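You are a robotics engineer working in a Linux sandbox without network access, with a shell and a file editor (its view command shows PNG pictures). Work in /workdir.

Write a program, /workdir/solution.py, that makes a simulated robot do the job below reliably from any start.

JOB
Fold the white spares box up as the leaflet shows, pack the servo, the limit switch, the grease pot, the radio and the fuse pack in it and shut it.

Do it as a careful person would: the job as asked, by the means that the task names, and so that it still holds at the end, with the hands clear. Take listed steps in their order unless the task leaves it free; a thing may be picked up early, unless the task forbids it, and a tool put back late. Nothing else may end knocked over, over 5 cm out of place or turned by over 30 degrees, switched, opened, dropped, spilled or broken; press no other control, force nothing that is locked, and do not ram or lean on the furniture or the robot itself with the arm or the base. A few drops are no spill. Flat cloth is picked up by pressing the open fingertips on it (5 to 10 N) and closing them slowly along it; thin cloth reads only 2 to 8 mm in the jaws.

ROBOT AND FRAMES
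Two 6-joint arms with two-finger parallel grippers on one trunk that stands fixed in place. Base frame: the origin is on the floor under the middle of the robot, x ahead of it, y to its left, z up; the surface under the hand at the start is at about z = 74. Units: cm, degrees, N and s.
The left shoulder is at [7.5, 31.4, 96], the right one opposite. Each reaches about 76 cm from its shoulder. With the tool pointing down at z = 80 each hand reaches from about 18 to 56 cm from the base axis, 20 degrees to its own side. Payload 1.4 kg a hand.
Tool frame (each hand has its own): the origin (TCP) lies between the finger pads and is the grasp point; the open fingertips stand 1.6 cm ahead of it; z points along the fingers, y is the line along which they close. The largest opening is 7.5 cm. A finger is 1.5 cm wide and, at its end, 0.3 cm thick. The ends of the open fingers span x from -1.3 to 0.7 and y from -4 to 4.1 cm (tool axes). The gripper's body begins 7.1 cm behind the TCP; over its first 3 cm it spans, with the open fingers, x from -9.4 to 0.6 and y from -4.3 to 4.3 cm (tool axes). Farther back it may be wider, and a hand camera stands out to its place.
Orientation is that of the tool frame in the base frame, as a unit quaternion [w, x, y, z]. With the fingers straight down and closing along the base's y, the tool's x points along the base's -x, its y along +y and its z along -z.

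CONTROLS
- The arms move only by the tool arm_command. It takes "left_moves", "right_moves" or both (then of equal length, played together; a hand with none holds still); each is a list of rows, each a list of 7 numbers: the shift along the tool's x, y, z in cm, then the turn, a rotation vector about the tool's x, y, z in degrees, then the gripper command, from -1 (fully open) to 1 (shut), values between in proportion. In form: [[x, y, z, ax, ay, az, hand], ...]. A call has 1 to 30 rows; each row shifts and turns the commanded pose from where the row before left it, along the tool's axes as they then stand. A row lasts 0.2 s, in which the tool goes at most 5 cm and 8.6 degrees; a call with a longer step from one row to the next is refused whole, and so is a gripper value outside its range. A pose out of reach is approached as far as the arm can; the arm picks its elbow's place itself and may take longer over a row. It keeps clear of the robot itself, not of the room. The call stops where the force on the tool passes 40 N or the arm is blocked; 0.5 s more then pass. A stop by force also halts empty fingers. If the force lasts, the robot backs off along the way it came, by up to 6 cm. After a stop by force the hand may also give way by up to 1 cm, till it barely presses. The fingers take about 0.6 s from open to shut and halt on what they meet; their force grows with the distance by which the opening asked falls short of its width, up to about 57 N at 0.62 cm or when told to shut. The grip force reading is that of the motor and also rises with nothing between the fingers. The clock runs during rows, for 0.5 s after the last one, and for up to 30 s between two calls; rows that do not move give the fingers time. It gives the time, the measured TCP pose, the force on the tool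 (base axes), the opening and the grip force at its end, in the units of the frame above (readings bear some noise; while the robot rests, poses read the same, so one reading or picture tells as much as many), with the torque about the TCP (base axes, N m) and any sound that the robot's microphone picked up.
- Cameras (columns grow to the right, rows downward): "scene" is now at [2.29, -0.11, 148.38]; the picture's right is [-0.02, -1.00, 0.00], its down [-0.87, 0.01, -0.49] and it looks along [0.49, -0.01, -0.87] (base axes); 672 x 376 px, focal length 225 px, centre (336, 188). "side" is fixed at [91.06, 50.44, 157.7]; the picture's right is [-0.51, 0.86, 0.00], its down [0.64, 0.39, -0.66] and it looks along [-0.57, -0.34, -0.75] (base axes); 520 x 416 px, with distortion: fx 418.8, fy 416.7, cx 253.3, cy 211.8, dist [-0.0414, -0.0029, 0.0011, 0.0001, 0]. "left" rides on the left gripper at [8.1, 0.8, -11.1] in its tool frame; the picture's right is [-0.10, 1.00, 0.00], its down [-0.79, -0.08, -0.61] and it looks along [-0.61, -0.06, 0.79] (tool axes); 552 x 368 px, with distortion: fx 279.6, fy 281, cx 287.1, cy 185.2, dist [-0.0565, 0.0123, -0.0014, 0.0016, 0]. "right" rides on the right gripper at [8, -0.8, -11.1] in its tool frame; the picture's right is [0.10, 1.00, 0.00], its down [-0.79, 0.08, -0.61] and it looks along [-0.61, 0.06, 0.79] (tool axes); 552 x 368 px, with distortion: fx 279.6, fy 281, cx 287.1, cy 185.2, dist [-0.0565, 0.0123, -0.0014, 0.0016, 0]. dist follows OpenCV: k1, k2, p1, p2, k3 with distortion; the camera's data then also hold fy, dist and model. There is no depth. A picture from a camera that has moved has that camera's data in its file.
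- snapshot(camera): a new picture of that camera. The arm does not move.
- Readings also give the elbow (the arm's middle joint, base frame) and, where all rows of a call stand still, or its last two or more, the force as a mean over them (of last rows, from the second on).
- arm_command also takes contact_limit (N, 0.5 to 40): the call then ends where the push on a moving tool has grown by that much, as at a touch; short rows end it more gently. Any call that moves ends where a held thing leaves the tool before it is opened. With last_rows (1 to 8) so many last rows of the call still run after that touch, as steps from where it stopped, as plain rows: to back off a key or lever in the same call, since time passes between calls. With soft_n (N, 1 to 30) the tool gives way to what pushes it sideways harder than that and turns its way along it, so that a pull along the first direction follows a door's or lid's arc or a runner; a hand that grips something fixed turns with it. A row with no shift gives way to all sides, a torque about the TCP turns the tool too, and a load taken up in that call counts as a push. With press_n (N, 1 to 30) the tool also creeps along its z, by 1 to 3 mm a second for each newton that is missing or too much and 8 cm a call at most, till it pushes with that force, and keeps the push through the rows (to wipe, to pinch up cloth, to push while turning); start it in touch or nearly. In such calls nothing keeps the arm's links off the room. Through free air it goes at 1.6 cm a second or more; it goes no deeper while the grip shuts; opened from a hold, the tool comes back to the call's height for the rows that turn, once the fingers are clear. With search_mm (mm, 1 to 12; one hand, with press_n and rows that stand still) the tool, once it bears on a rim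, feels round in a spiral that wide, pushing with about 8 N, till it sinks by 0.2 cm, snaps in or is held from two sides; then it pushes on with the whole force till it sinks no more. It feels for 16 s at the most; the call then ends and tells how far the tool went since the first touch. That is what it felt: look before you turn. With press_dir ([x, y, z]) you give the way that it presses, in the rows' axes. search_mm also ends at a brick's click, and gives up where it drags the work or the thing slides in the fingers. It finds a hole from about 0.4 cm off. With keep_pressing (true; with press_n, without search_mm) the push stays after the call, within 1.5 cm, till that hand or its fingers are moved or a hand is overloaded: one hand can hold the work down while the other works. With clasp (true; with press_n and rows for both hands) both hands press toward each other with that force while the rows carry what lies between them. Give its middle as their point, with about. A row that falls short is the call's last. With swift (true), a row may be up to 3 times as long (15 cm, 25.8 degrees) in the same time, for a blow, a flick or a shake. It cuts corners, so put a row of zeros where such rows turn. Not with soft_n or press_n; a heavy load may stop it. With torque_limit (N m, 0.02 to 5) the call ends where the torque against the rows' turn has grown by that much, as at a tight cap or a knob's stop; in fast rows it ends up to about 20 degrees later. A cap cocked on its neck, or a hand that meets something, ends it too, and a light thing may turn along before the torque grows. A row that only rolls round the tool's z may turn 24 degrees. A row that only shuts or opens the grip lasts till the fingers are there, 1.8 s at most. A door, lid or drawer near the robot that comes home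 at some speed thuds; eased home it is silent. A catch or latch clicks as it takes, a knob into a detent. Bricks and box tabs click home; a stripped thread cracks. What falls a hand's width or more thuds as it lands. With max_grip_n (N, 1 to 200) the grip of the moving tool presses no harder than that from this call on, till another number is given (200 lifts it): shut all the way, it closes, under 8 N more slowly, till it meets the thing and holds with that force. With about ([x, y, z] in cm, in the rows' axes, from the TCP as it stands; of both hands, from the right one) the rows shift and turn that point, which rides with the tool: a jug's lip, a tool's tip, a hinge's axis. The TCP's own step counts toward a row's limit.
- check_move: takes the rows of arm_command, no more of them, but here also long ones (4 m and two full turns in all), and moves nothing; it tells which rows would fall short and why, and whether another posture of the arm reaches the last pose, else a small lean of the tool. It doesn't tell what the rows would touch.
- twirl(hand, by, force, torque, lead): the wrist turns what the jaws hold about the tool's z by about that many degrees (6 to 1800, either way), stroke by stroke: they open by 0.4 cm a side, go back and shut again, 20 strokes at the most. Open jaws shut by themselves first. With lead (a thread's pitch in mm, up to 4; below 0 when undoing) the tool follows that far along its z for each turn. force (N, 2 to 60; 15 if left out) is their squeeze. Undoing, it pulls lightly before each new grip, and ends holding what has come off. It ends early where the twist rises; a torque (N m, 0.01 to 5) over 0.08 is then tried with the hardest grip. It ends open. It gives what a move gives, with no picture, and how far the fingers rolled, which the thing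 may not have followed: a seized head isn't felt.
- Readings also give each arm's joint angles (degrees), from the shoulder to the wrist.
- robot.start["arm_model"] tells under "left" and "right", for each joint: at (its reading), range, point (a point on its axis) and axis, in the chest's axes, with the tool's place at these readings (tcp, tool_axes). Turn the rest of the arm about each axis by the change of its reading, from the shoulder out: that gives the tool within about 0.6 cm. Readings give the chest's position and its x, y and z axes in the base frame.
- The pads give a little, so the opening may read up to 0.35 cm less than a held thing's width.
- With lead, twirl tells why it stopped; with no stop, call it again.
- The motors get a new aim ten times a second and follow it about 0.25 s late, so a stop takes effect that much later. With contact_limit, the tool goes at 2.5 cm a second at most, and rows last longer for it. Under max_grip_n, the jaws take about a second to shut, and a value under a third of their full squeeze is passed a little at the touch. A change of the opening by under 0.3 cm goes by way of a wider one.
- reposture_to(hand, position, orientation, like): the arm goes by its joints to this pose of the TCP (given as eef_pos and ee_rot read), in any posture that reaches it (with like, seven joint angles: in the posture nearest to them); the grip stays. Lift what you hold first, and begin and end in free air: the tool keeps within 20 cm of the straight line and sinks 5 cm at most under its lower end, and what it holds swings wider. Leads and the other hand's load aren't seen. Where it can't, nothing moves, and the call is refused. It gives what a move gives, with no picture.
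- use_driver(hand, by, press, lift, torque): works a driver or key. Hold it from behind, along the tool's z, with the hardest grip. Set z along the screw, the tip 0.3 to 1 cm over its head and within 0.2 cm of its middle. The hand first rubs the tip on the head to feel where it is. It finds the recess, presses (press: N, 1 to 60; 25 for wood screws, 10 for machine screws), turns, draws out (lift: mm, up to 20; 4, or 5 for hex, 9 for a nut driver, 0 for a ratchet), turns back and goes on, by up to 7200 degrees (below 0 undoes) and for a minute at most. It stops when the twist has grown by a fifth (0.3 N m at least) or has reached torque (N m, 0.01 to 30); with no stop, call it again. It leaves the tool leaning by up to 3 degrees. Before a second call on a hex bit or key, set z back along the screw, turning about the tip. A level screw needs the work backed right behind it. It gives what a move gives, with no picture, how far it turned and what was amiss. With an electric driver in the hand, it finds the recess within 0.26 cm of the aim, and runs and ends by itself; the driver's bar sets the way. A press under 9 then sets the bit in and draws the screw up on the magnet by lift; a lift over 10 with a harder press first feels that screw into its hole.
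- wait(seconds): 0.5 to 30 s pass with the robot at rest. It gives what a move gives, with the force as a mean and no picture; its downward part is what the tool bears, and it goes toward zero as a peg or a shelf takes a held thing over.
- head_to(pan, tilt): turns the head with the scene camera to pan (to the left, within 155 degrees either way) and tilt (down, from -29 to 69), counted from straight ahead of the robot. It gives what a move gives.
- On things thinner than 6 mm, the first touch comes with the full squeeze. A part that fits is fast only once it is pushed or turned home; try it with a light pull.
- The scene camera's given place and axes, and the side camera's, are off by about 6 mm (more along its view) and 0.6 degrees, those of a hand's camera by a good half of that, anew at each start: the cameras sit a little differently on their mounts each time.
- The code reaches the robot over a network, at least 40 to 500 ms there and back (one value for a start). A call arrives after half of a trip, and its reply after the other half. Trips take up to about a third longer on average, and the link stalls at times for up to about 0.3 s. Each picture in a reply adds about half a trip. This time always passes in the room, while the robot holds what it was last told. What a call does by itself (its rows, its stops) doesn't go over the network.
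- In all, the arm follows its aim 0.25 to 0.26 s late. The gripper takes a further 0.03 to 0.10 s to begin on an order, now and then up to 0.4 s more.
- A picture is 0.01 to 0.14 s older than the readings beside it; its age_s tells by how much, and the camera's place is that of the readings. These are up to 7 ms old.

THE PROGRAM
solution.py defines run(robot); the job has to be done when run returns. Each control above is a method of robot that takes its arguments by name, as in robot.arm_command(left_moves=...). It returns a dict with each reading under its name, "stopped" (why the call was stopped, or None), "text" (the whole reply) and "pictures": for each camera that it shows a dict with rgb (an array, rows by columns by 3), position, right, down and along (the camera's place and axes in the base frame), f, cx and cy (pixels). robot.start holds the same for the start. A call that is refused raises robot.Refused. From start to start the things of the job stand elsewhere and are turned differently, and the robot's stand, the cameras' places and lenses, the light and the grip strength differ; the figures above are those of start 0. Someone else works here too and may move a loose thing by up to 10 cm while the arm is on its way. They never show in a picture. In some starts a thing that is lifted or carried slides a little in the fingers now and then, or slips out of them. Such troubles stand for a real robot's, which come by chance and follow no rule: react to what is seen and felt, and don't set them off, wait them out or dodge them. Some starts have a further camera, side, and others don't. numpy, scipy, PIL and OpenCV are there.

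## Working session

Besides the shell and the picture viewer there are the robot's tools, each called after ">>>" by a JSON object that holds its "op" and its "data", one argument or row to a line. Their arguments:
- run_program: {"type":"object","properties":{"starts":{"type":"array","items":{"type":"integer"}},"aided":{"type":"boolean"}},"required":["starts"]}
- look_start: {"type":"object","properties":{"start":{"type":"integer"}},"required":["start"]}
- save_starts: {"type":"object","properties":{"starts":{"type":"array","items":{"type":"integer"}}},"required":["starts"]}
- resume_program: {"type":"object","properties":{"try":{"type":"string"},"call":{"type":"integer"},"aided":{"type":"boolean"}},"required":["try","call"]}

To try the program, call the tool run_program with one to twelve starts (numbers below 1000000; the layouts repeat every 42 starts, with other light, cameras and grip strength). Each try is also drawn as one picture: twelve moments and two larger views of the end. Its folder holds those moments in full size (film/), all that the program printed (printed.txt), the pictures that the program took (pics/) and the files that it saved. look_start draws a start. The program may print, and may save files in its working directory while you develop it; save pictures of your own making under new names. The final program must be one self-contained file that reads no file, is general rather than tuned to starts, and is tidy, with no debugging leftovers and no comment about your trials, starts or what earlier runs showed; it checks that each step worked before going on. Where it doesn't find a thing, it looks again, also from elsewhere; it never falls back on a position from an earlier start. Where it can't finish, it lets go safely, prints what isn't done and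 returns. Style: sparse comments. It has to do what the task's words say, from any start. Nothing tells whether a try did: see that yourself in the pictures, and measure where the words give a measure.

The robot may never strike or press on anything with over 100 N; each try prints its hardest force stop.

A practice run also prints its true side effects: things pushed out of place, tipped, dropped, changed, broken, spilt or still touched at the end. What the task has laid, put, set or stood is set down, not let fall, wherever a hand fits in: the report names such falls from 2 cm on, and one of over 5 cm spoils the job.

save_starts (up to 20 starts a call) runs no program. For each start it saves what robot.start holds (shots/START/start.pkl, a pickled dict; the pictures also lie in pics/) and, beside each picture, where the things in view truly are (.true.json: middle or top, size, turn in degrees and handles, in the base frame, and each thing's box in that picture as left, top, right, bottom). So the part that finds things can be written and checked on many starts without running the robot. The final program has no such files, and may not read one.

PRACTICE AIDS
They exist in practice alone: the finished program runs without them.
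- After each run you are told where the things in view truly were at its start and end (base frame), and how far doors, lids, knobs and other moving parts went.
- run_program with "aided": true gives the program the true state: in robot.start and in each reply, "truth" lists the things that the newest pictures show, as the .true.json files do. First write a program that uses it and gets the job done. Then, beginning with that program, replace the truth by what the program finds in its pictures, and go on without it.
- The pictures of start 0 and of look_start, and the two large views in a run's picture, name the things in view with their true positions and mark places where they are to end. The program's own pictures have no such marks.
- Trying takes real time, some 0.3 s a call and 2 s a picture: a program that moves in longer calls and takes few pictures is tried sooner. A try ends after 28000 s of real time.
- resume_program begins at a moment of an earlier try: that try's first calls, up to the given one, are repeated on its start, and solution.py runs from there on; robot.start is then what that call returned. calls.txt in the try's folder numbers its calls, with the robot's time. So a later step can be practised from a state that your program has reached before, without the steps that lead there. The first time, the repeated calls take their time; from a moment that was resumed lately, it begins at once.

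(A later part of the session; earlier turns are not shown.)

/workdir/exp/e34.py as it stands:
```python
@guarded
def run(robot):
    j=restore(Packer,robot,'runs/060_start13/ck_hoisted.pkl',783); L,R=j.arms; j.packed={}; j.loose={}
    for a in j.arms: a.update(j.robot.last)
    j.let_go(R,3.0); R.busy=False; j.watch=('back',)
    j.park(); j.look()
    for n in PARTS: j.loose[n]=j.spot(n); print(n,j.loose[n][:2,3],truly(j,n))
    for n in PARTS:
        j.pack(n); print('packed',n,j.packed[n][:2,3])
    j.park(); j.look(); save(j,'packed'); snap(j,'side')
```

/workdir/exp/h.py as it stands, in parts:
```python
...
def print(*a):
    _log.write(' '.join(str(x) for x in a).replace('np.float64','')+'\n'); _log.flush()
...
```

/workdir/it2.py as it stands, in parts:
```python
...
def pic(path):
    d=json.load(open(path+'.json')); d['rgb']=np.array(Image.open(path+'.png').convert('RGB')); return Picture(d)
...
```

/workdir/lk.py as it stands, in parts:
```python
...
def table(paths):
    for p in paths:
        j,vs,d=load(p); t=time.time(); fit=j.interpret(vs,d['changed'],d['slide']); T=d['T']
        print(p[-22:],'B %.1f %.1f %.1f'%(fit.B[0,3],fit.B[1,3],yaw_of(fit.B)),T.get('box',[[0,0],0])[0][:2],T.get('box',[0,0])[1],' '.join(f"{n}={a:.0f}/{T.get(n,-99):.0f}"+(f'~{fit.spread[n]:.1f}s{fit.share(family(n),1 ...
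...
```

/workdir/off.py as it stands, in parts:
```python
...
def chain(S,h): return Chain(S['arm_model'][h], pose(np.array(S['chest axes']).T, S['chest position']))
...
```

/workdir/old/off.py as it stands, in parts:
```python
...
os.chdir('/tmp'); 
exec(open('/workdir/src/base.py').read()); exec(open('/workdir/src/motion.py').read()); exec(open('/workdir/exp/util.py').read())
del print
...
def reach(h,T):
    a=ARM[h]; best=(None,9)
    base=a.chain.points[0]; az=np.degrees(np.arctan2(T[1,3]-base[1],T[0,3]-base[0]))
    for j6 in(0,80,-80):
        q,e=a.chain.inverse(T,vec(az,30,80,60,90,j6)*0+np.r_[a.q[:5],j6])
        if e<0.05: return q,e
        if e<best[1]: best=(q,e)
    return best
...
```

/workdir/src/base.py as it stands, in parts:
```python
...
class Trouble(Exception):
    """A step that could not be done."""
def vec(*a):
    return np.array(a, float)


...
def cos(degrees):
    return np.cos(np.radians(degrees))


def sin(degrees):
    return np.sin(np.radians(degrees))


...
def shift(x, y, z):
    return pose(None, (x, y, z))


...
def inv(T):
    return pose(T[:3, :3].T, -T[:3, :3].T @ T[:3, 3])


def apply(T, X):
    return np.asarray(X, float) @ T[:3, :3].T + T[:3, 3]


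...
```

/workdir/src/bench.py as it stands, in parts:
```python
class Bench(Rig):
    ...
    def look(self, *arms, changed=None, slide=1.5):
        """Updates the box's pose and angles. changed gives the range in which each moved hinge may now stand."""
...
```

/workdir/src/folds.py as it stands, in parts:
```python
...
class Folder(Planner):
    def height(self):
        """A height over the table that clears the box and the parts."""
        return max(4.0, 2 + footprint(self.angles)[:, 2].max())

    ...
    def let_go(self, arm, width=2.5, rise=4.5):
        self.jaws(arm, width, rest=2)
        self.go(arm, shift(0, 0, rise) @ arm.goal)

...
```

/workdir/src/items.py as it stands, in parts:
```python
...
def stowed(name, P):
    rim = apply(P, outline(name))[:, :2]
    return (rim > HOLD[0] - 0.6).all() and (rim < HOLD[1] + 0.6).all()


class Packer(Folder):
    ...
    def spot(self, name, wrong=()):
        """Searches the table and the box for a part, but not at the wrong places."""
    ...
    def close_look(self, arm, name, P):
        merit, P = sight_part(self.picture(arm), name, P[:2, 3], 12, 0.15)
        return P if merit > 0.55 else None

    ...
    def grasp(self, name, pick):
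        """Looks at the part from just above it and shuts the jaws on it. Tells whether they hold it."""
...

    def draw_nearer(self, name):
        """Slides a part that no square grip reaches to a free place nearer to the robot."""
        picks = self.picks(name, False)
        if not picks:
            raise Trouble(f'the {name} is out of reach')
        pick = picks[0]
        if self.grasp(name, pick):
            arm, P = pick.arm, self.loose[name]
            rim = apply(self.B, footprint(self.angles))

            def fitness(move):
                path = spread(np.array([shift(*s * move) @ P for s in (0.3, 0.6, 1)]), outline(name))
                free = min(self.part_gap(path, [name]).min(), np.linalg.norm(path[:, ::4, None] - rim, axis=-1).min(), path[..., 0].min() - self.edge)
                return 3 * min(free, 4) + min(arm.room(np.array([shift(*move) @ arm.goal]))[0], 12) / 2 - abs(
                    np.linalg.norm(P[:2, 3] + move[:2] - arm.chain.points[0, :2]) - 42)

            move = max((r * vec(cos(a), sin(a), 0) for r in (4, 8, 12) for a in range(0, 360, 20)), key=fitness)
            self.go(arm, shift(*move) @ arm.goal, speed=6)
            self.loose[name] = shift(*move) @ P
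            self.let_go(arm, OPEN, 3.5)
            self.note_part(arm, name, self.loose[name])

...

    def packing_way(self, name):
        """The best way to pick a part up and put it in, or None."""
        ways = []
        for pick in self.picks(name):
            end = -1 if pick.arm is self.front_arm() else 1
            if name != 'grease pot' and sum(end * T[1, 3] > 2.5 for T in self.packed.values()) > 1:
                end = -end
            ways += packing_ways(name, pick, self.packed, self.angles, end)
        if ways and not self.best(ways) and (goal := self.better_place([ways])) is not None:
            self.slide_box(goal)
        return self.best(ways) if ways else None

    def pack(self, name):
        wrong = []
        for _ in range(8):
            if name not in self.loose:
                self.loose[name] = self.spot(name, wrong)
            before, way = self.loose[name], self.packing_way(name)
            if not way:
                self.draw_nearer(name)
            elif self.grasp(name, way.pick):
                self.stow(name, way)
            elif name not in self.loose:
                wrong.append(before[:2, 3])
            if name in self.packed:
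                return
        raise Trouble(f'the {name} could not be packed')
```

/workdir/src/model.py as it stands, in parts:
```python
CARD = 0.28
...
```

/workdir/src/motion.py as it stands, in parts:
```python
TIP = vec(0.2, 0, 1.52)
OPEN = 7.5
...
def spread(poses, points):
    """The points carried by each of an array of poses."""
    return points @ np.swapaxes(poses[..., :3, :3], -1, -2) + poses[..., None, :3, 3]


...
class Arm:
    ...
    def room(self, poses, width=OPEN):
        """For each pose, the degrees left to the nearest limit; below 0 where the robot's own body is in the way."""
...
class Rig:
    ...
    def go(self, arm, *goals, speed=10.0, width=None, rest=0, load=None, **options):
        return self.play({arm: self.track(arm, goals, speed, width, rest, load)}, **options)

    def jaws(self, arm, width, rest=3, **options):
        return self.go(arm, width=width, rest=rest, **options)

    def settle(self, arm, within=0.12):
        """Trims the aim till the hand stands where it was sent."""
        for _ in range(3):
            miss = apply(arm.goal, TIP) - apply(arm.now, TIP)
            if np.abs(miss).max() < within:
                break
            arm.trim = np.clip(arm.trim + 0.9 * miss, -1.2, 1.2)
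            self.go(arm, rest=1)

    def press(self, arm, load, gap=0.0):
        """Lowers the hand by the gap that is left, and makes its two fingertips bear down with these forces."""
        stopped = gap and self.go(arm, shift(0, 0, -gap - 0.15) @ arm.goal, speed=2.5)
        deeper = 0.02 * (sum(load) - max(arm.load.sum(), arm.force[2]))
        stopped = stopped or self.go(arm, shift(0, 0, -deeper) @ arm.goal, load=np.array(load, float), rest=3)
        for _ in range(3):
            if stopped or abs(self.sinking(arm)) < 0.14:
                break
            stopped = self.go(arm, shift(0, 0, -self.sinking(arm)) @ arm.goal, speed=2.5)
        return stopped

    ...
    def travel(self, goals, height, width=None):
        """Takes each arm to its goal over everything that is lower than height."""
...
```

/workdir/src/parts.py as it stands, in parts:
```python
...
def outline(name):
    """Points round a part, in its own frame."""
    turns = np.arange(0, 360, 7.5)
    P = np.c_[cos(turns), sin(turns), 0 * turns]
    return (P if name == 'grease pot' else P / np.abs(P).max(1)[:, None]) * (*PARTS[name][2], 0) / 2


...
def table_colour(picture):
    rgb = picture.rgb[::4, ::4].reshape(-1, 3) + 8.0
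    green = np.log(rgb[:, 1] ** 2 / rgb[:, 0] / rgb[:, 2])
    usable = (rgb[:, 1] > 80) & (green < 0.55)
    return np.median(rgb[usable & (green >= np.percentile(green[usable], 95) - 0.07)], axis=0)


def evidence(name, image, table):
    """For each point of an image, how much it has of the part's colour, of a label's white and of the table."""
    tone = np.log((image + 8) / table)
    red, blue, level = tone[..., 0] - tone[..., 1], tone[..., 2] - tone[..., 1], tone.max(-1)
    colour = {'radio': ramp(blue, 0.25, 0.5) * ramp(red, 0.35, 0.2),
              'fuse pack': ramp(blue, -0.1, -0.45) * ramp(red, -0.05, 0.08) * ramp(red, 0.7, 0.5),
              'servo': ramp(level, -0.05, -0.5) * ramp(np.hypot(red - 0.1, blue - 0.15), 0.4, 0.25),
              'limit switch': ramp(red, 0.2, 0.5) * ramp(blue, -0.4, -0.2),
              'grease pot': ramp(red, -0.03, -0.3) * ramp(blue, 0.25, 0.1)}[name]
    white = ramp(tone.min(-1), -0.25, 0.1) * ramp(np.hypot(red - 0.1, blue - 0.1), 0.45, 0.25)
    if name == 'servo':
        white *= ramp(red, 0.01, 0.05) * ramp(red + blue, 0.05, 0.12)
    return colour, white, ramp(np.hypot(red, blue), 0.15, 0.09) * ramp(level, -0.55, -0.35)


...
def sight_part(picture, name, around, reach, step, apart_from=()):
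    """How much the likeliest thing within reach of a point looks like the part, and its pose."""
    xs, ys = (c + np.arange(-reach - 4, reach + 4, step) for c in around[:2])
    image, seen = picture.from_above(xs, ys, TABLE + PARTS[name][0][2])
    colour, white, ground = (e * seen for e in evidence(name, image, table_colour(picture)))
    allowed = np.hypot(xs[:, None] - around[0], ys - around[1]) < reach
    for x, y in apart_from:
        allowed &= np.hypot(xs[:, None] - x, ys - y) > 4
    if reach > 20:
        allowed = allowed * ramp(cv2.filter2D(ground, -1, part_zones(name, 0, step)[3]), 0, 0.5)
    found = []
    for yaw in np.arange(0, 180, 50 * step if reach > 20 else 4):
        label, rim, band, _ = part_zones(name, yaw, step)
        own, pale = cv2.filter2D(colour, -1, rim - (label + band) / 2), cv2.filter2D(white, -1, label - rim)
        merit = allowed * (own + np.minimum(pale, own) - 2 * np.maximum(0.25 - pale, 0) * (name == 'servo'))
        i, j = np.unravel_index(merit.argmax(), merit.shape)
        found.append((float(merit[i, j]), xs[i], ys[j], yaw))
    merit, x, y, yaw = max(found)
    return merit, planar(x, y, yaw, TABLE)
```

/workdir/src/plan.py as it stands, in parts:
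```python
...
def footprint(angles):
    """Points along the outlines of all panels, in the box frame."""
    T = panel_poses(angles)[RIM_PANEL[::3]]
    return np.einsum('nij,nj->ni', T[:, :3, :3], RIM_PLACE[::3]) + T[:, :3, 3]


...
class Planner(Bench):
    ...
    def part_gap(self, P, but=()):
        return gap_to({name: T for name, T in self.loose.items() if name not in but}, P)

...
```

View /workdir/v/a.png

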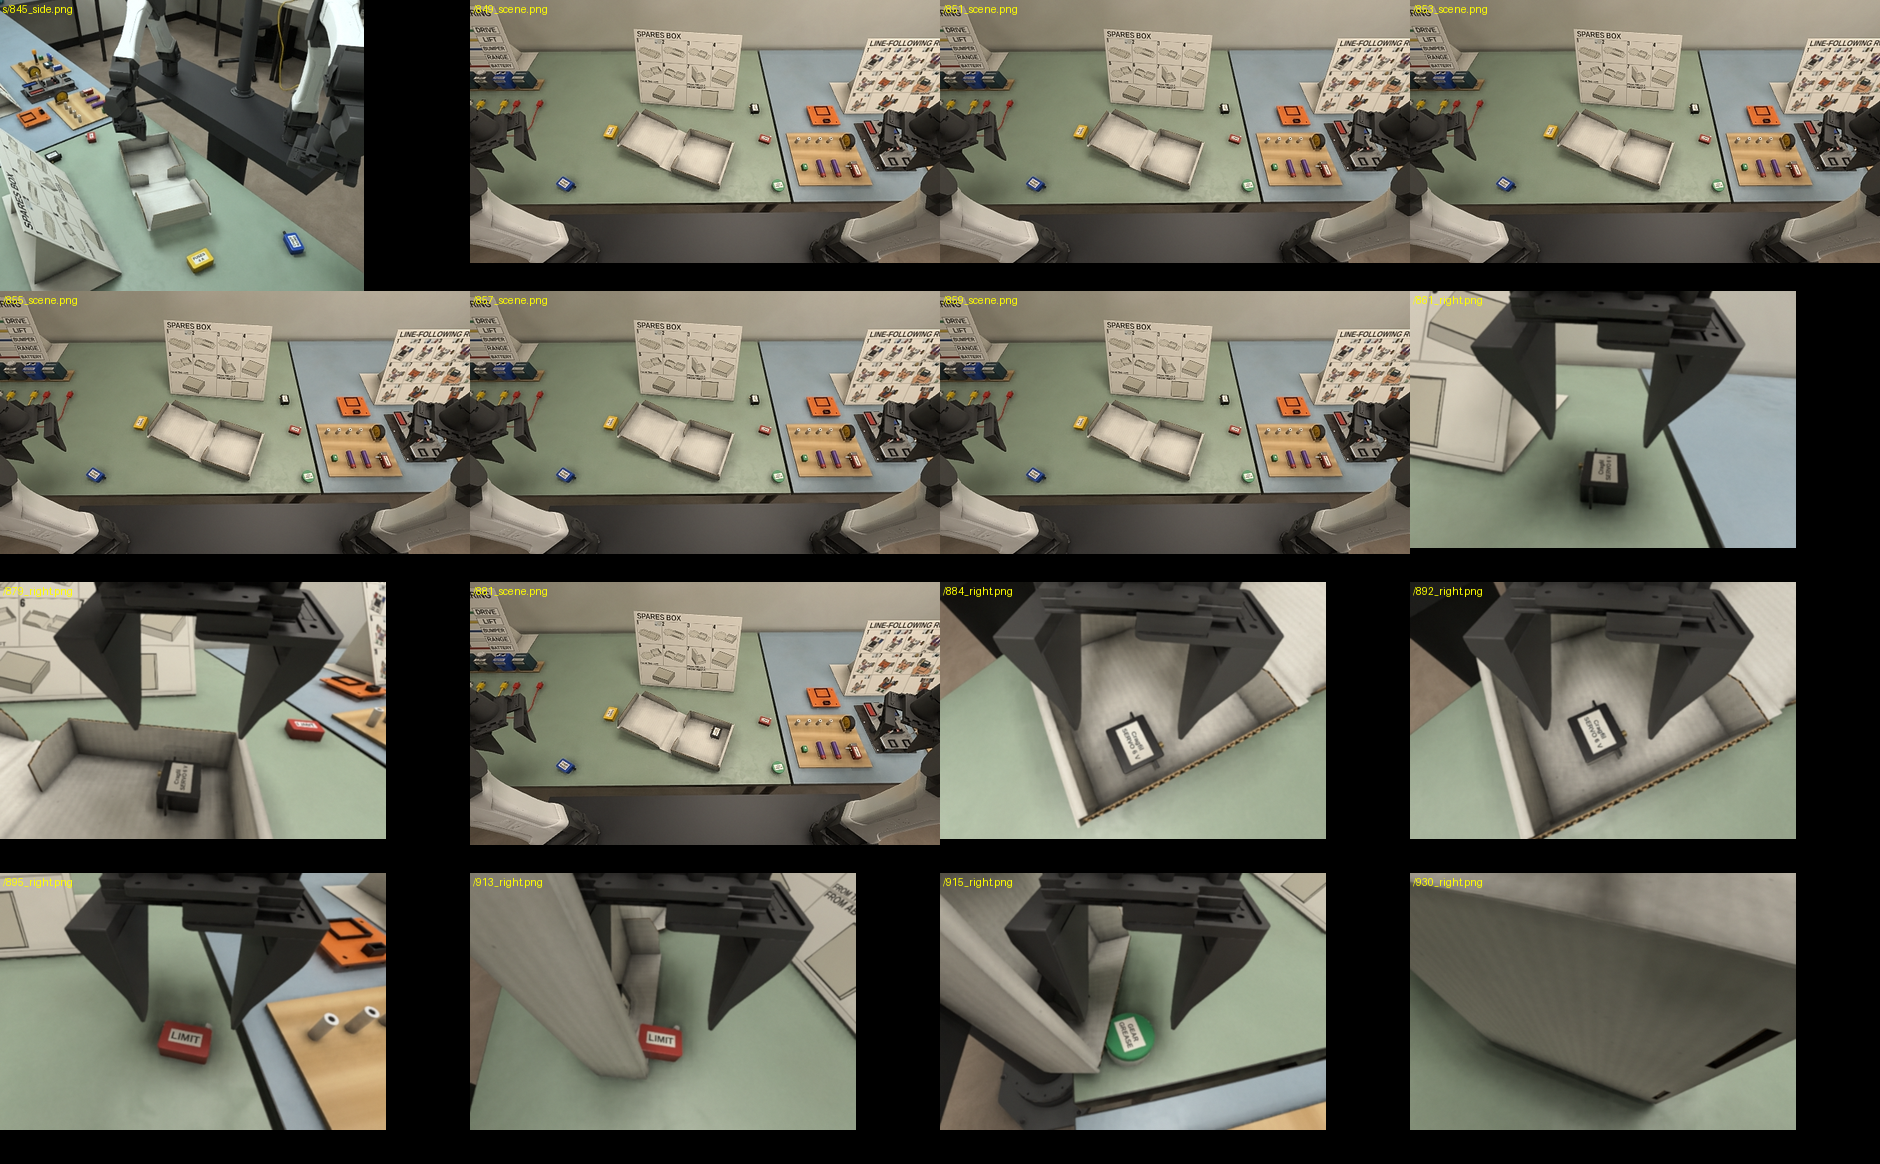

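```bash
cd /workdir && python3 - <<'E'
s=open('src/parts.py').read()
old=s[s.index("def evidence"):s.index("    colour = {'radio'")]
s=s.replace(old,'''def evidence(name, image, table, step):
    """For each point of an image, how much it has of the part's colour, of a label's white and of the table."""
    tone = np.log((image + 8) / table).astype(np.float32)
    n = int(1 / step)
    around = ndimage.percentile_filter(tone.max(-1)[::n, ::n], 60, size=11).clip(-0.6, 0.1)
    tone -= cv2.resize(around, image.shape[1::-1])[..., None]
    red, blue, level = tone[..., 0] - tone[..., 1], tone[..., 2] - tone[..., 1], tone.max(-1)
''')
s=s.replace("evidence(name, image, table_colour(picture))","evidence(name, image, table_colour(picture), step)")
open('src/parts.py','w').write(s)
s=open('src/motion.py').read()
old=s[s.index("    def settle"):s.index("    def press")]
s=s.replace(old,'''    def settle(self, arm, within=0.12):
        """Trims the aim till the hand stands where it was sent."""
        gain, last = 0.9, np.zeros(3)
        for _ in range(3):
            miss = apply(arm.goal, TIP) - apply(arm.now, TIP)
            if np.abs(miss).max() < within:
                break
            gain, last = gain * (0.45 if miss @ last < -0.4 * last @ last else 1), miss
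            arm.trim = np.clip(arm.trim + gain * miss, -1.2, 1.2)
            self.go(arm, rest=1)

''')
open('src/motion.py','w').write(s)
s=open('src/items.py').read()
old=s[s.index("    def draw_nearer"):s.index("    def packing_way(")]
s=s.replace(old,'''    def free_move(self, arm, name):
        """A short move for a held part, to a free place within easy reach."""
        P, rim = self.loose[name], apply(self.B, footprint(self.angles))

        def fitness(move):
            path = spread(np.array([shift(*s * move) @ P for s in (0.25, 0.5, 0.75, 1)]), outline(name))
            free = min(self.part_gap(path, [name]).min(), np.linalg.norm(path[:, ::2, None] - rim, axis=-1).min(),
                       path[..., 0].min() - self.edge, path[..., 1].min() - self.bounds[0][1] + 5)
            radius = np.linalg.norm((P[:3, 3] + move - arm.chain.points[0])[:2])
            return 20 * min(free, 1) + 2 * min(free, 4) + min(arm.room((shift(*move) @ arm.goal)[None])[0], 3) - abs(radius - 42)

        return max((r * vec(cos(a), sin(a), 0) for r in (2, 4, 8, 12) for a in range(0, 360, 20)), key=fitness)

    def draw_nearer(self, name):
        """Shifts a part that no square grip reaches."""
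        picks = self.picks(name, False)
        if not picks:
            raise Trouble(f'the {name} is out of reach')
        arm = picks[0].arm
        if self.grasp(name, picks[0]):
            move, start = self.free_move(arm, name), arm.goal
            self.go(arm, *[shift(*(s * move + (0, 0, up))) @ start for s, up in ((0.15, 0.8), (1, 0.8), (1, 0))], speed=5, rest=2)
            self.let_go(arm, min(arm.width + 2, OPEN), 3.5)
            self.note_part(name, self.close_look(arm, name, shift(*move) @ self.loose[name]))

    def note_part(self, name, P):
        """Counts a part that was seen at P as packed or loose."""
        self.loose.pop(name, None)
        if P is not None and stowed(name, inv(self.B) @ P):
            self.packed[name] = shift(0, 0, CARD) @ inv(self.B) @ P
        elif P is not None:
            self.loose[name] = P

    def lower_in(self, way):
        """Lowers a held part to its place on the floor. Tells whether it got there."""
        arm, goal = way.arm, self.B @ way.poses[0]
        self.go(arm, shift(0, 0, 5.8) @ goal, speed=6)
        self.settle(arm, 0.2)
        for above in (2.8, 1.2, -0.1):
            if self.go(arm, shift(0, 0, above) @ goal, speed=4) or arm.width < 1.4:
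                return False
            if arm.force[2] > 12:
                return (arm.now - goal)[2, 3] < 1.3
            if above > 2:
                self.settle(arm, 0.15)
        return True

    def stow(self, name, way):
        """Carries the held part into the box and sets it down."""
        arm = way.arm
        del self.loose[name]
        for _ in range(3):
            self.travel({arm: self.B @ way.poses[1]}, self.height() + 0.6)
            if arm.width < 1.4:
                break
            self.look(arm)
            if self.lower_in(way):
                break
        if arm.width > 1.4:
            self.jaws(arm, arm.width + 1.0, rest=3)
        self.go(arm, shift(0, 0, 7) @ arm.goal, speed=6)
        self.jaws(arm, OPEN, rest=2, max_grip_n=200)
        self.look(arm)
        self.note_part(name, self.close_look(arm, name, self.B @ way.place))

''')
old=s[s.index("    def pack(self"):]
s=s.replace(old,'''    def pack(self, name):
        wrong = []
        for _ in range(8):
            if name not in self.loose:
                self.note_part(name, self.spot(name, wrong))
            if name in self.packed:
                return
            before, way = self.loose[name], self.packing_way(name)
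            if not way:
                self.draw_nearer(name)
            elif self.grasp(name, way.pick):
                self.stow(name, way)
            elif name not in self.loose:
                wrong.append(before[:2, 3])
            if name in self.packed:
                return
        raise Trouble(f'the {name} could not be packed')
''')
open('src/items.py','w').write(s)
E
python3 it5.py; cat > it7.py <<'E'
exec(open('it2.py').read().split("if __name__")[0])
for f,n,c in (('861_right','servo',(61,-22)),('879_right','servo',(41,-4.4)),('884_right','servo',(41,-4)),('895_right','limit switch',(46,-24)),('881_scene','servo',(41,-4))):
    m,P=sight_part(pic('runs/062_start13/pics/'+f),n,c,12,0.15); print(f,round(m,2),P[:2,3])
E
python3 it7.py; sed -i 's/^    for n in PARTS: j.loose\[n\]=j.spot(n); print.*/    for n in PARTS: j.loose[n]=j.spot(n)\n    j.claim_space()/' exp/e34.py; ./b2 exp/e34.py
```

```text
0.23883997452886482
servo 27 [[1.1060519695281983, 1.3356554508209229, 1.420597743988037], [0.5874125828334367, 1.3829316685938922, 2.3431767214348147], [0.5999999999999915, 2.0, 4.0]]
limit switch 14 [[1.1144540905952454, 1.351953148841858, 1.5370504140853882], [0.4982309660733447, 1.2454696120211834, 1.8721478000299883], [0.0, 1.0, 2.700000000000001]]
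grease pot 10 [[1.255677545070648, 1.5765812993049622, 1.6588054776191712], [0.4693338909939467, 1.1667261889578209, 1.9697673159491336], [0.9, 2.0, 4.0]]
radio 15 [[1.3822248458862305, 1.4393330812454224, 1.5397828578948975], [0.8915779092790084, 1.3829316685938915, 2.521993842168551], [0.40000000000000013, 2.0, 4.0]]
fuse pack 10 [[1.0193072259426117, 1.4139044880867004, 1.527019190788269], [1.1965713342842452, 1.5443445211480822, 4.46388181864975], [0.0, 2.499999999999993, 4.0]]
0 048_scene servo 0.65 (0.1) next 0.44 | limit 1.10 (0.5) next 0.12 | greas 0.99 (0.4) next 0.10 | radio 0.88 (0.1) next 0.21 | fuse  0.92 (0.7) next 0.26
7 048_scene servo 1.10 (1.0) next 0.55 | limit 1.35 (0.7) next 0.19 | greas 1.21 (1.3) next 0.04 | radio 1.14 (0.7) next 0.22 | fuse  1.05 (1.1) next 0.28
13 049_scene servo 0.99 (1.1) next 0.49 | limit 1.28 (0.4) next 0.14 | greas 1.29 (0.1) next 0.06 | radio 1.49 (1.6) next 0.26 | fuse  1.17 (1.1) next 0.32
22 049_scene servo 0.78 (0.9) next 0.53 | limit 1.39 (1.8) next 0.21 | greas 1.12 (1.7) next 0.13 | radio 1.31 (1.5) next 0.32 | fuse  1.16 (1.6) next 0.32
33 049_scene servo 1.09 (1.3) next 0.51 | limit 1.32 (1.9) next 0.27 | greas 1.33 (1.9) next 0.10 | radio 0.96 (1.8) next 0.24 | fuse  1.12 (1.1) next 0.31
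39 049_scene servo 0.89 (0.7) next 0.59 | limit 1.02 (0.8) next 0.18 | greas 0.95 (1.1) next 0.06 | radio 0.88 (1.3) next 0.22 | fuse  1.07 (0.6) next 0.27
861_right 1.1 [ 62.7 -22.1]
879_right 0.98 [42.55 -4.2 ]
884_right 1.49 [41.5 -3.5]
895_right 1.32 [ 46.5 -24.4]
881_scene 1.15 [41.05 -4.1 ]
```

>>> {"op": "resume_program", "data": {
  "try": "060_start13",
  "call": 783,
  "aided": true
}}

```text
start 13: the program ran to its end; ended at 1537 s after 136 calls; force stops 0; side effects: none; picture: runs/063_start13/film.png
truly, at the start (base frame, cm): white spares box middle [41.7, 1.5, 74.1], turned 18.0 degrees; servo middle [62.0, -21.9, 75.0], turned 0.0 degrees; white spares box inside top [41.7, 1.7, 74.3], turned 18.0 degrees; limit switch middle [46.9, -24.4, 74.9], turned -113.0 degrees; grease pot middle [27.3, -25.6, 75.2], turned -82.0 degrees; radio middle [28.4, 48.6, 75.0], turned -118.0 degrees; fuse pack middle [50.3, 37.4, 75.1], turned 163.0 degrees; white spares box left front ear middle [34.8, -13.0, 74.1], turned to -0.0 degrees (shut 90.0, open 0.0); white spares box wall top middle [46.1, -12.2, 74.1], turned to -0.0 degrees (shut 90.0, open 0.0); white spares box inner wall middle [47.0, -14.8, 74.1], turned to 0.0 degrees (shut 90.0, open 0.0); white spares box front wall middle [45.3, -9.5, 74.1], turned to -0.0 degrees (shut 90.0, open 0.0); white spares box left side middle [31.2, -1.8, 74.1], turned to 0.0 degrees (shut 90.0, open 0.0); line sensor middle [34.0, -36.5, 75.8], turned -90.0 degrees; long spacer middle [45.0, -36.4, 76.3], turned -90.0 degrees; white spares box lid flap middle [31.6, 33.3, 74.1], turned to 0.0 degrees (shut 90.0, open 0.0); white spares box right front ear middle [55.9, -6.3, 74.1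], turned to -0.0 degrees (shut 90.0, open 0.0)
truly, at the end (base frame, cm): white spares box middle [33.8, 1.4, 74.1], turned -32.0 degrees; servo middle [34.3, 0.2, 75.3], turned -23.0 degrees; white spares box inside top [33.9, 1.6, 74.3], turned -32.0 degrees; limit switch middle [35.2, -4.2, 75.2], turned -32.0 degrees; grease pot middle [41.5, 1.8, 76.3], turned -36.0 degrees; radio middle [28.4, 48.6, 75.0], turned -118.0 degrees; fuse pack middle [50.3, 38.0, 75.1], turned 169.0 degrees; battery cell middle [33.5, -48.0, 75.7], turned -90.0 degrees; gear motor middle [33.0, -54.5, 75.9], turned -90.0 degrees; battery cell middle [33.5, -42.5, 75.7], turned -90.0 degrees; line sensor middle [34.0, -36.5, 75.8], turned -90.0 degrees; parts board middle [38.5, -46.5, 75.0], turned -90.0 degrees; rover wheel middle [44.0, -55.5, 77.6], turned -172.0 degrees; long spacer middle [45.0, -49.0, 76.3], turned -90.0 degrees; long spacer middle [45.0, -44.8, 76.3], turned -90.0 degrees; long spacer middle [45.0, -40.6, 76.3], turned -90.0 degrees
truly, parts that move: white spares box left front ear turns from 90 (shut) to 0 (open) degrees: -0 at the start, -0 to -0 on the way, -0 at the end; white spares box wall top turns from 90 (shut) to 0 (open) degrees: -0 at the start, -0 to 75.5 on the way, 74.2 at the end; white spares box inner wall turns from 90 (shut) to 0 (open) degrees: 0 at the start, 0 to 104.8 on the way, 104.6 at the end; white spares box front wall turns from 90 (shut) to 0 (open) degrees: -0 at the start, -0 to 89.8 on the way, 89.7 at the end; white spares box left side turns from 90 (shut) to 0 (open) degrees: 0 at the start, 0 to 88.7 on the way, 88.4 at the end; white spares box lid flap turns from 90 (shut) to 0 (open) degrees: 0 at the start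, 0 to 90.3 on the way, 90.3 at the end; white spares box right front ear turns from 90 (shut) to 0 (open) degrees: -0 at the start, -0 to 89.6 on the way, 89.6 at the end; white spares box right side turns from 90 (shut) to 0 (open) degrees: 90.3 at the start, 90.3 to 90.3 on the way, 90.3 at the end
```

```bash
cd /workdir && ./lg; cut -c1-150 runs/063_start13/trace.txt | sed -n 9,75p; ./show -q '[7:][:16]'
```

```text
/workdir/runs/063_start13
[787 7r] look   B=(37.0,0.6,-20.3) true(38.0,0.5,-21) back=12/16? lid=4/-1? flap=89/90? wing+=87/86? wing-=85/86? share 0.92
[799] close right servo merit 1.03 (60.8,-22.1,4) exp (61.2,-21.7,0) true [62.0, -21.9, 75.0] yaw 0.0 tilt 0 box(31.3,-12.4)
[809 41r] look right  B=(37.0,0.6,-20.2) true(38.0,0.5,-21) back=13/16 lid=3/-1? flap=89/90? wing+=87/86 wing-=85/86? share 0.89
[819 53r] look right  B=(37.1,0.6,-20.1) true(38.0,0.5,-21) back=13/16 lid=3/-1? flap=90/90? wing+=87/86 wing-=84/86? share 0.92
[820] close right servo merit 1.25 (40.6,-4.9,156) exp (40.1,-4.8,-20) true [41.1, -4.7, 75.3] yaw -23.0 tilt 0 box(5.5,-3.6)
[823] close right servo merit 1.63 (40.0,-4.7,156) exp (40.6,-4.9,156) true [41.1, -4.7, 75.3] yaw -23.0 tilt 0 box(5.5,-3.6)
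[831] close right servo merit 1.52 (33.0,0.4,156) exp (33.9,0.5,156) true [34.3, 0.2, 75.3] yaw -23.0 tilt 0 box(-2.5,-1.3)
packed servo [-3.77 -1.59]
[834] close right limit switch merit 1.28 (45.4,-23.9,68) exp (45.6,-24.1,75) true [46.9, -24.4, 74.9] yaw -113.0 tilt 0 box(17.8,-20.1)
[841 101r] look right  B=(32.9,1.5,-31.3) true(33.9,1.4,-32) back=13/15 flap=89/90? wing+=87/86? wing-=85/86? share 0.85
[854 119r] look right  B=(32.9,1.5,-31.2) true(33.9,1.4,-32) back=13/15 flap=90/90? wing+=87/86 wing-=85/86? share 0.90
[855] close right limit switch merit 1.49 (34.1,-4.2,148) exp (34.0,-4.5,149) true [35.2, -4.2, 75.2] yaw -32.0 tilt 0 box(5.0,-3.7)
packed limit switch [ 4.02 -4.27]
[857] close right grease pot merit 1.77 (26.3,-25.5,100) exp (26.4,-25.3,105) true [27.3, -25.6, 75.2] yaw -82.0 tilt 0 box(9.3,-26.1)
[864 146r] look right  B=(33.1,1.6,-31.3) true(33.9,1.4,-32) back=12/15 flap=89/90? wing+=87/86? wing-=85/86? share 0.83
[871 157r] look right  B=(33.1,1.8,-31.3) true(33.9,1.4,-32) back=12/15 flap=90/90? wing+=87/86? wing-=85/86? share 0.85
[878 169r] look right  B=(33.0,1.7,-31.2) true(33.9,1.4,-32) back=12/15 flap=90/90? wing+=87/86? wing-=85/86? share 0.83
[887 182r] look right  B=(33.1,1.8,-31.2) true(33.8,1.4,-32) back=13/15 flap=91/90? wing+=87/86? wing-=84/86? share 0.82
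[888] close right grease pot merit 0.66 (41.3,2.3,148) exp (35.4,1.5,59) true [41.5, 1.8, 76.3] yaw -36.0 tilt 86 box(7.1,4.4)
[892] close left grease pot merit 0.40 (41.5,2.8,172) exp (41.3,2.3,148) true [41.5, 1.8, 76.3] yaw -36.0 tilt 86 box(7.1,4.4)
STOP Trouble the grease pot was not found
798 travel<hover           16? |r p30.2,-12.4,4.21 e-0.4,0.1,0.3 w6.80 g0 F-0,-0,3 
800 grasp<pack             16? |r p30.0,-13.2,2.41 e-0.3,-0.3,-0.2 w6.80 g0 F8,4,-1 
801 settle<grasp           16? |r p31.0,-12.6,3.11 e0.6,0.3,0.5 w6.80 g0 F-10,-6,1 
802 settle<grasp           16? |r p30.2,-13.1,2.33 e-0.1,-0.2,-0.3 w6.80 g0 F12,6,-2 
803 settle<grasp           16? |r p30.3,-13.0,2.38 e-0.1,-0.1,-0.3 w6.80 g0 F-3,-0,-2 
804 grasp<pack             16? |r p30.4,-13.0,0.74 e0.0,-0.1,0.3 w6.80 g0 F-9,-4,1 
805 settle<grasp           16? |r p30.4,-12.9,0.57 e0.1,0.1,0.1 w6.80 g0 F1,0,3 
806 grasp<pack             16? |r p30.5,-12.8,0.31 e0.1,0.2,-0.1 w3.55 g26 F-2,-2,1 
807 travel<stow            16 |r p4.5,-4.1,8.45 e-0.3,-0.1,0.2 w3.55 g26 F-0,-1,2 
810 lower_in<stow          16 |r p4.5,-4.1,6.73 e-0.3,-0.1,0.2 w3.55 g26 F-1,-0,2 
811 settle<lower_in        16 |r p4.7,-4.0,6.41 e-0.0,0.1,-0.1 w3.55 g26 F-4,-6,0 
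812 lower_in<stow          16 |r p4.8,-4.0,3.52 e0.0,0.0,-0.0 w3.55 g26 F0,0,2 
813 lower_in<stow          16 |r p4.7,-3.9,1.97 e-0.0,0.1,0.0 w3.55 g26 F-1,0,2 
814 lower_in<stow          16 |r p4.7,-4.1,0.77 e-0.1,-0.1,0.1 w3.55 g25 F-1,-0,6 
815 stow<pack              16 |r p4.9,-3.8,0.71 e0.1,0.2,0.1 w4.56 g0 F-1,-0,3 
816 stow<pack              16 |r p5.0,-3.7,7.29 e0.2,0.4,-0.3 w4.56 g0 F-1,0,-3 
817 stow<pack              16 |r p5.0,-3.7,7.48 e0.2,0.3,-0.1 w7.48 g0 F-1,-3,-1 
821 travel<hover           16 |r p5.4,-4.3,6.13 e0.0,-0.2,0.4 w7.48 g0 F0,-1,2 
822 travel<hover           16 |r p5.4,-4.1,4.34 e0.1,-0.1,0.4 w7.48 g0 F0,-0,2 
824 grasp<draw_nearer      16 |r p4.9,-4.1,3.02 e0.2,-0.1,0.3 w7.48 g0 F0,-1,2 
825 settle<grasp           16 |r p4.7,-4.1,2.71 e0.0,-0.0,0.0 w7.48 g0 F1,0,2 
826 grasp<draw_nearer      16 |r p4.7,-4.1,0.43 e-0.0,-0.1,-0.1 w7.48 g0 F0,-1,2 
827 grasp<draw_nearer      16 |r p4.7,-4.3,0.37 e-0.0,-0.2,-0.1 w5.15 g26 F1,6,4 
828 draw_nearer<pack       16 |r p-2.7,-1.0,0.89 e0.1,0.3,0.4 w5.15 g26 F0,-4,12 
829 let_go<draw_nearer     16 |r p-2.7,-0.9,0.91 e0.1,0.4,0.4 w7.09 g0 F2,7,14 
830 let_go<draw_nearer     15 |r p-2.8,-1.2,3.35 e-0.0,0.2,-0.6 w7.13 g0 F1,-0,-3 
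832 travel<hover           15? |r p14.6,-18.5,11.78 e-0.1,-0.2,-0.1 w6.45 g0 F5,4,-1 
833 travel<hover           15? |r p16.2,-20.4,4.18 e-0.1,-0.2,0.3 w6.45 g0 F-0,-0,2 
835 grasp<pack             15? |r p15.9,-20.2,2.88 e-0.1,-0.1,0.3 w6.45 g0 F-0,0,2 
836 settle<grasp           15? |r p16.0,-20.2,2.61 e-0.1,-0.1,-0.0 w6.45 g0 F-5,-2,3 
837 grasp<pack             15? |r p16.1,-20.2,0.50 e0.1,-0.1,0.1 w6.45 g0 F0,1,3 
838 grasp<pack             15? |r p16.1,-20.1,0.43 e0.1,0.0,-0.0 w4.18 g31 F2,0,4 
839 travel<stow            15 |r p4.0,-4.8,8.51 e-0.1,-0.1,0.3 w4.18 g31 F-0,-0,1 
842 lower_in<stow          15 |r p4.2,-5.1,6.41 e0.1,-0.4,-0.1 w4.18 g31 F2,8,-2 
843 settle<lower_in        15 |r p4.1,-4.2,6.68 e-0.0,0.5,0.2 w4.18 g31 F-1,-7,-0 
844 settle<lower_in        15 |r p4.1,-4.4,6.57 e-0.1,0.3,0.1 w4.18 g32 F1,2,1 
845 settle<lower_in        15 |r p4.2,-4.6,6.48 e0.0,0.1,-0.0 w4.18 g31 F1,4,1 
846 lower_in<stow          15 |r p4.0,-4.8,3.74 e-0.1,-0.1,0.2 w4.18 g31 F-1,-1,2 
847 settle<lower_in        15 |r p4.2,-4.7,3.42 e0.0,0.0,-0.1 w4.18 g31 F-2,-7,1 
848 lower_in<stow          15 |r p4.1,-4.6,2.00 e-0.0,0.1,0.1 w4.18 g31 F0,-0,2 
849 lower_in<stow          15 |r p4.1,-4.6,0.95 e-0.0,0.1,0.3 w4.18 g31 F1,3,9 
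850 stow<pack              15 |r p4.1,-4.6,1.03 e-0.1,0.1,0.4 w5.15 g0 F-0,-1,-0 
851 stow<pack              15 |r p4.3,-4.4,6.94 e0.1,0.3,-0.7 w5.15 g0 F-0,1,-4 
852 stow<pack              15 |r p4.3,-4.5,7.07 e0.1,0.2,-0.5 w7.51 g0 F0,-2,-3 
856 travel<hover           15? |r p8.2,-26.6,4.12 e-0.2,-0.2,0.2 w6.44 g0 F-1,1,3 
858 grasp<pack             15? |r p8.2,-26.8,2.80 e-0.3,-0.2,0.2 w6.44 g0 F-2,-0,3 
859 settle<grasp           15? |r p8.4,-26.7,2.58 e-0.0,-0.0,-0.0 w6.44 g0 F-3,-2,2 
860 grasp<pack             15? |r p8.4,-26.6,0.49 e0.0,0.1,0.1 w6.44 g0 F-0,1,3 
861 grasp<pack             15? |r p8.5,-26.5,0.45 e0.1,0.1,0.0 w4.09 g26 F-1,-1,-0 
862 travel<stow            15 |r p1.9,0.8,8.31 e-0.1,-0.1,0.1 w4.09 g26 F-2,-9,-0 
865 lower_in<stow          15 |r p2.0,0.8,6.73 e-0.1,-0.1,0.2 w4.09 g26 F-1,-1,2 
866 settle<lower_in        15 |r p2.0,0.8,6.53 e-0.0,-0.1,0.0 w4.09 g26 F-3,-9,0 
867 lower_in<stow          15 |r p2.0,0.9,3.61 e0.0,0.0,0.1 w4.09 g25 F-0,-0,2 
868 lower_in<stow          15 |r p2.1,0.8,2.59 e0.0,-0.0,0.7 w4.09 g26 F2,6,14 
869 travel<stow            15 |r p2.0,0.8,8.53 e-0.0,-0.1,0.3 w4.09 g26 F1,-2,1 
872 lower_in<stow          15 |r p2.0,0.7,6.76 e-0.0,-0.1,0.3 w4.09 g26 F0,-0,2 
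873 settle<lower_in        15 |r p2.0,0.9,6.37 e-0.0,-0.0,-0.1 w4.09 g27 F-2,-10,0 
874 lower_in<stow          15 |r p2.0,1.0,3.53 e0.0,0.1,0.0 w4.09 g26 F1,-2,3 
875 lower_in<stow          15 |r p2.0,0.9,2.57 e-0.0,0.0,0.7 w4.09 g27 F0,3,14 
876 travel<stow            15 |r p2.0,0.8,8.52 e-0.0,-0.1,0.3 w4.09 g26 F0,0,2 
879 lower_in<stow          15 |r p2.0,0.8,6.90 e-0.0,-0.1,0.4 w4.09 g26 F0,-1,3 
880 settle<lower_in        15 |r p2.1,0.9,6.54 e0.0,0.1,0.0 w4.09 g26 F0,-1,3 
881 lower_in<stow          15 |r p2.0,0.9,3.42 e0.0,0.1,-0.1 w4.09 g26 F0,-0,2 
882 lower_in<stow          15 |r p2.1,0.8,2.55 e0.1,-0.1,0.6 w4.09 g26 F-1,-5,14 
883 stow<pack              15 |r p2.1,0.8,2.76 e0.1,-0.0,0.9 w5.12 g0 F-0,1,1 
884 stow<pack              15 |r p2.0,1.2,8.25 e-0.0,0.3,-0.7 w5.12 g0 F1,1,-4 
885 stow<pack              15 |r p2.0,1.1,8.43 e-0.0,0.2,-0.5 w7.48 g0 F0,-2,-2 
/workdir/runs/063_start13
```

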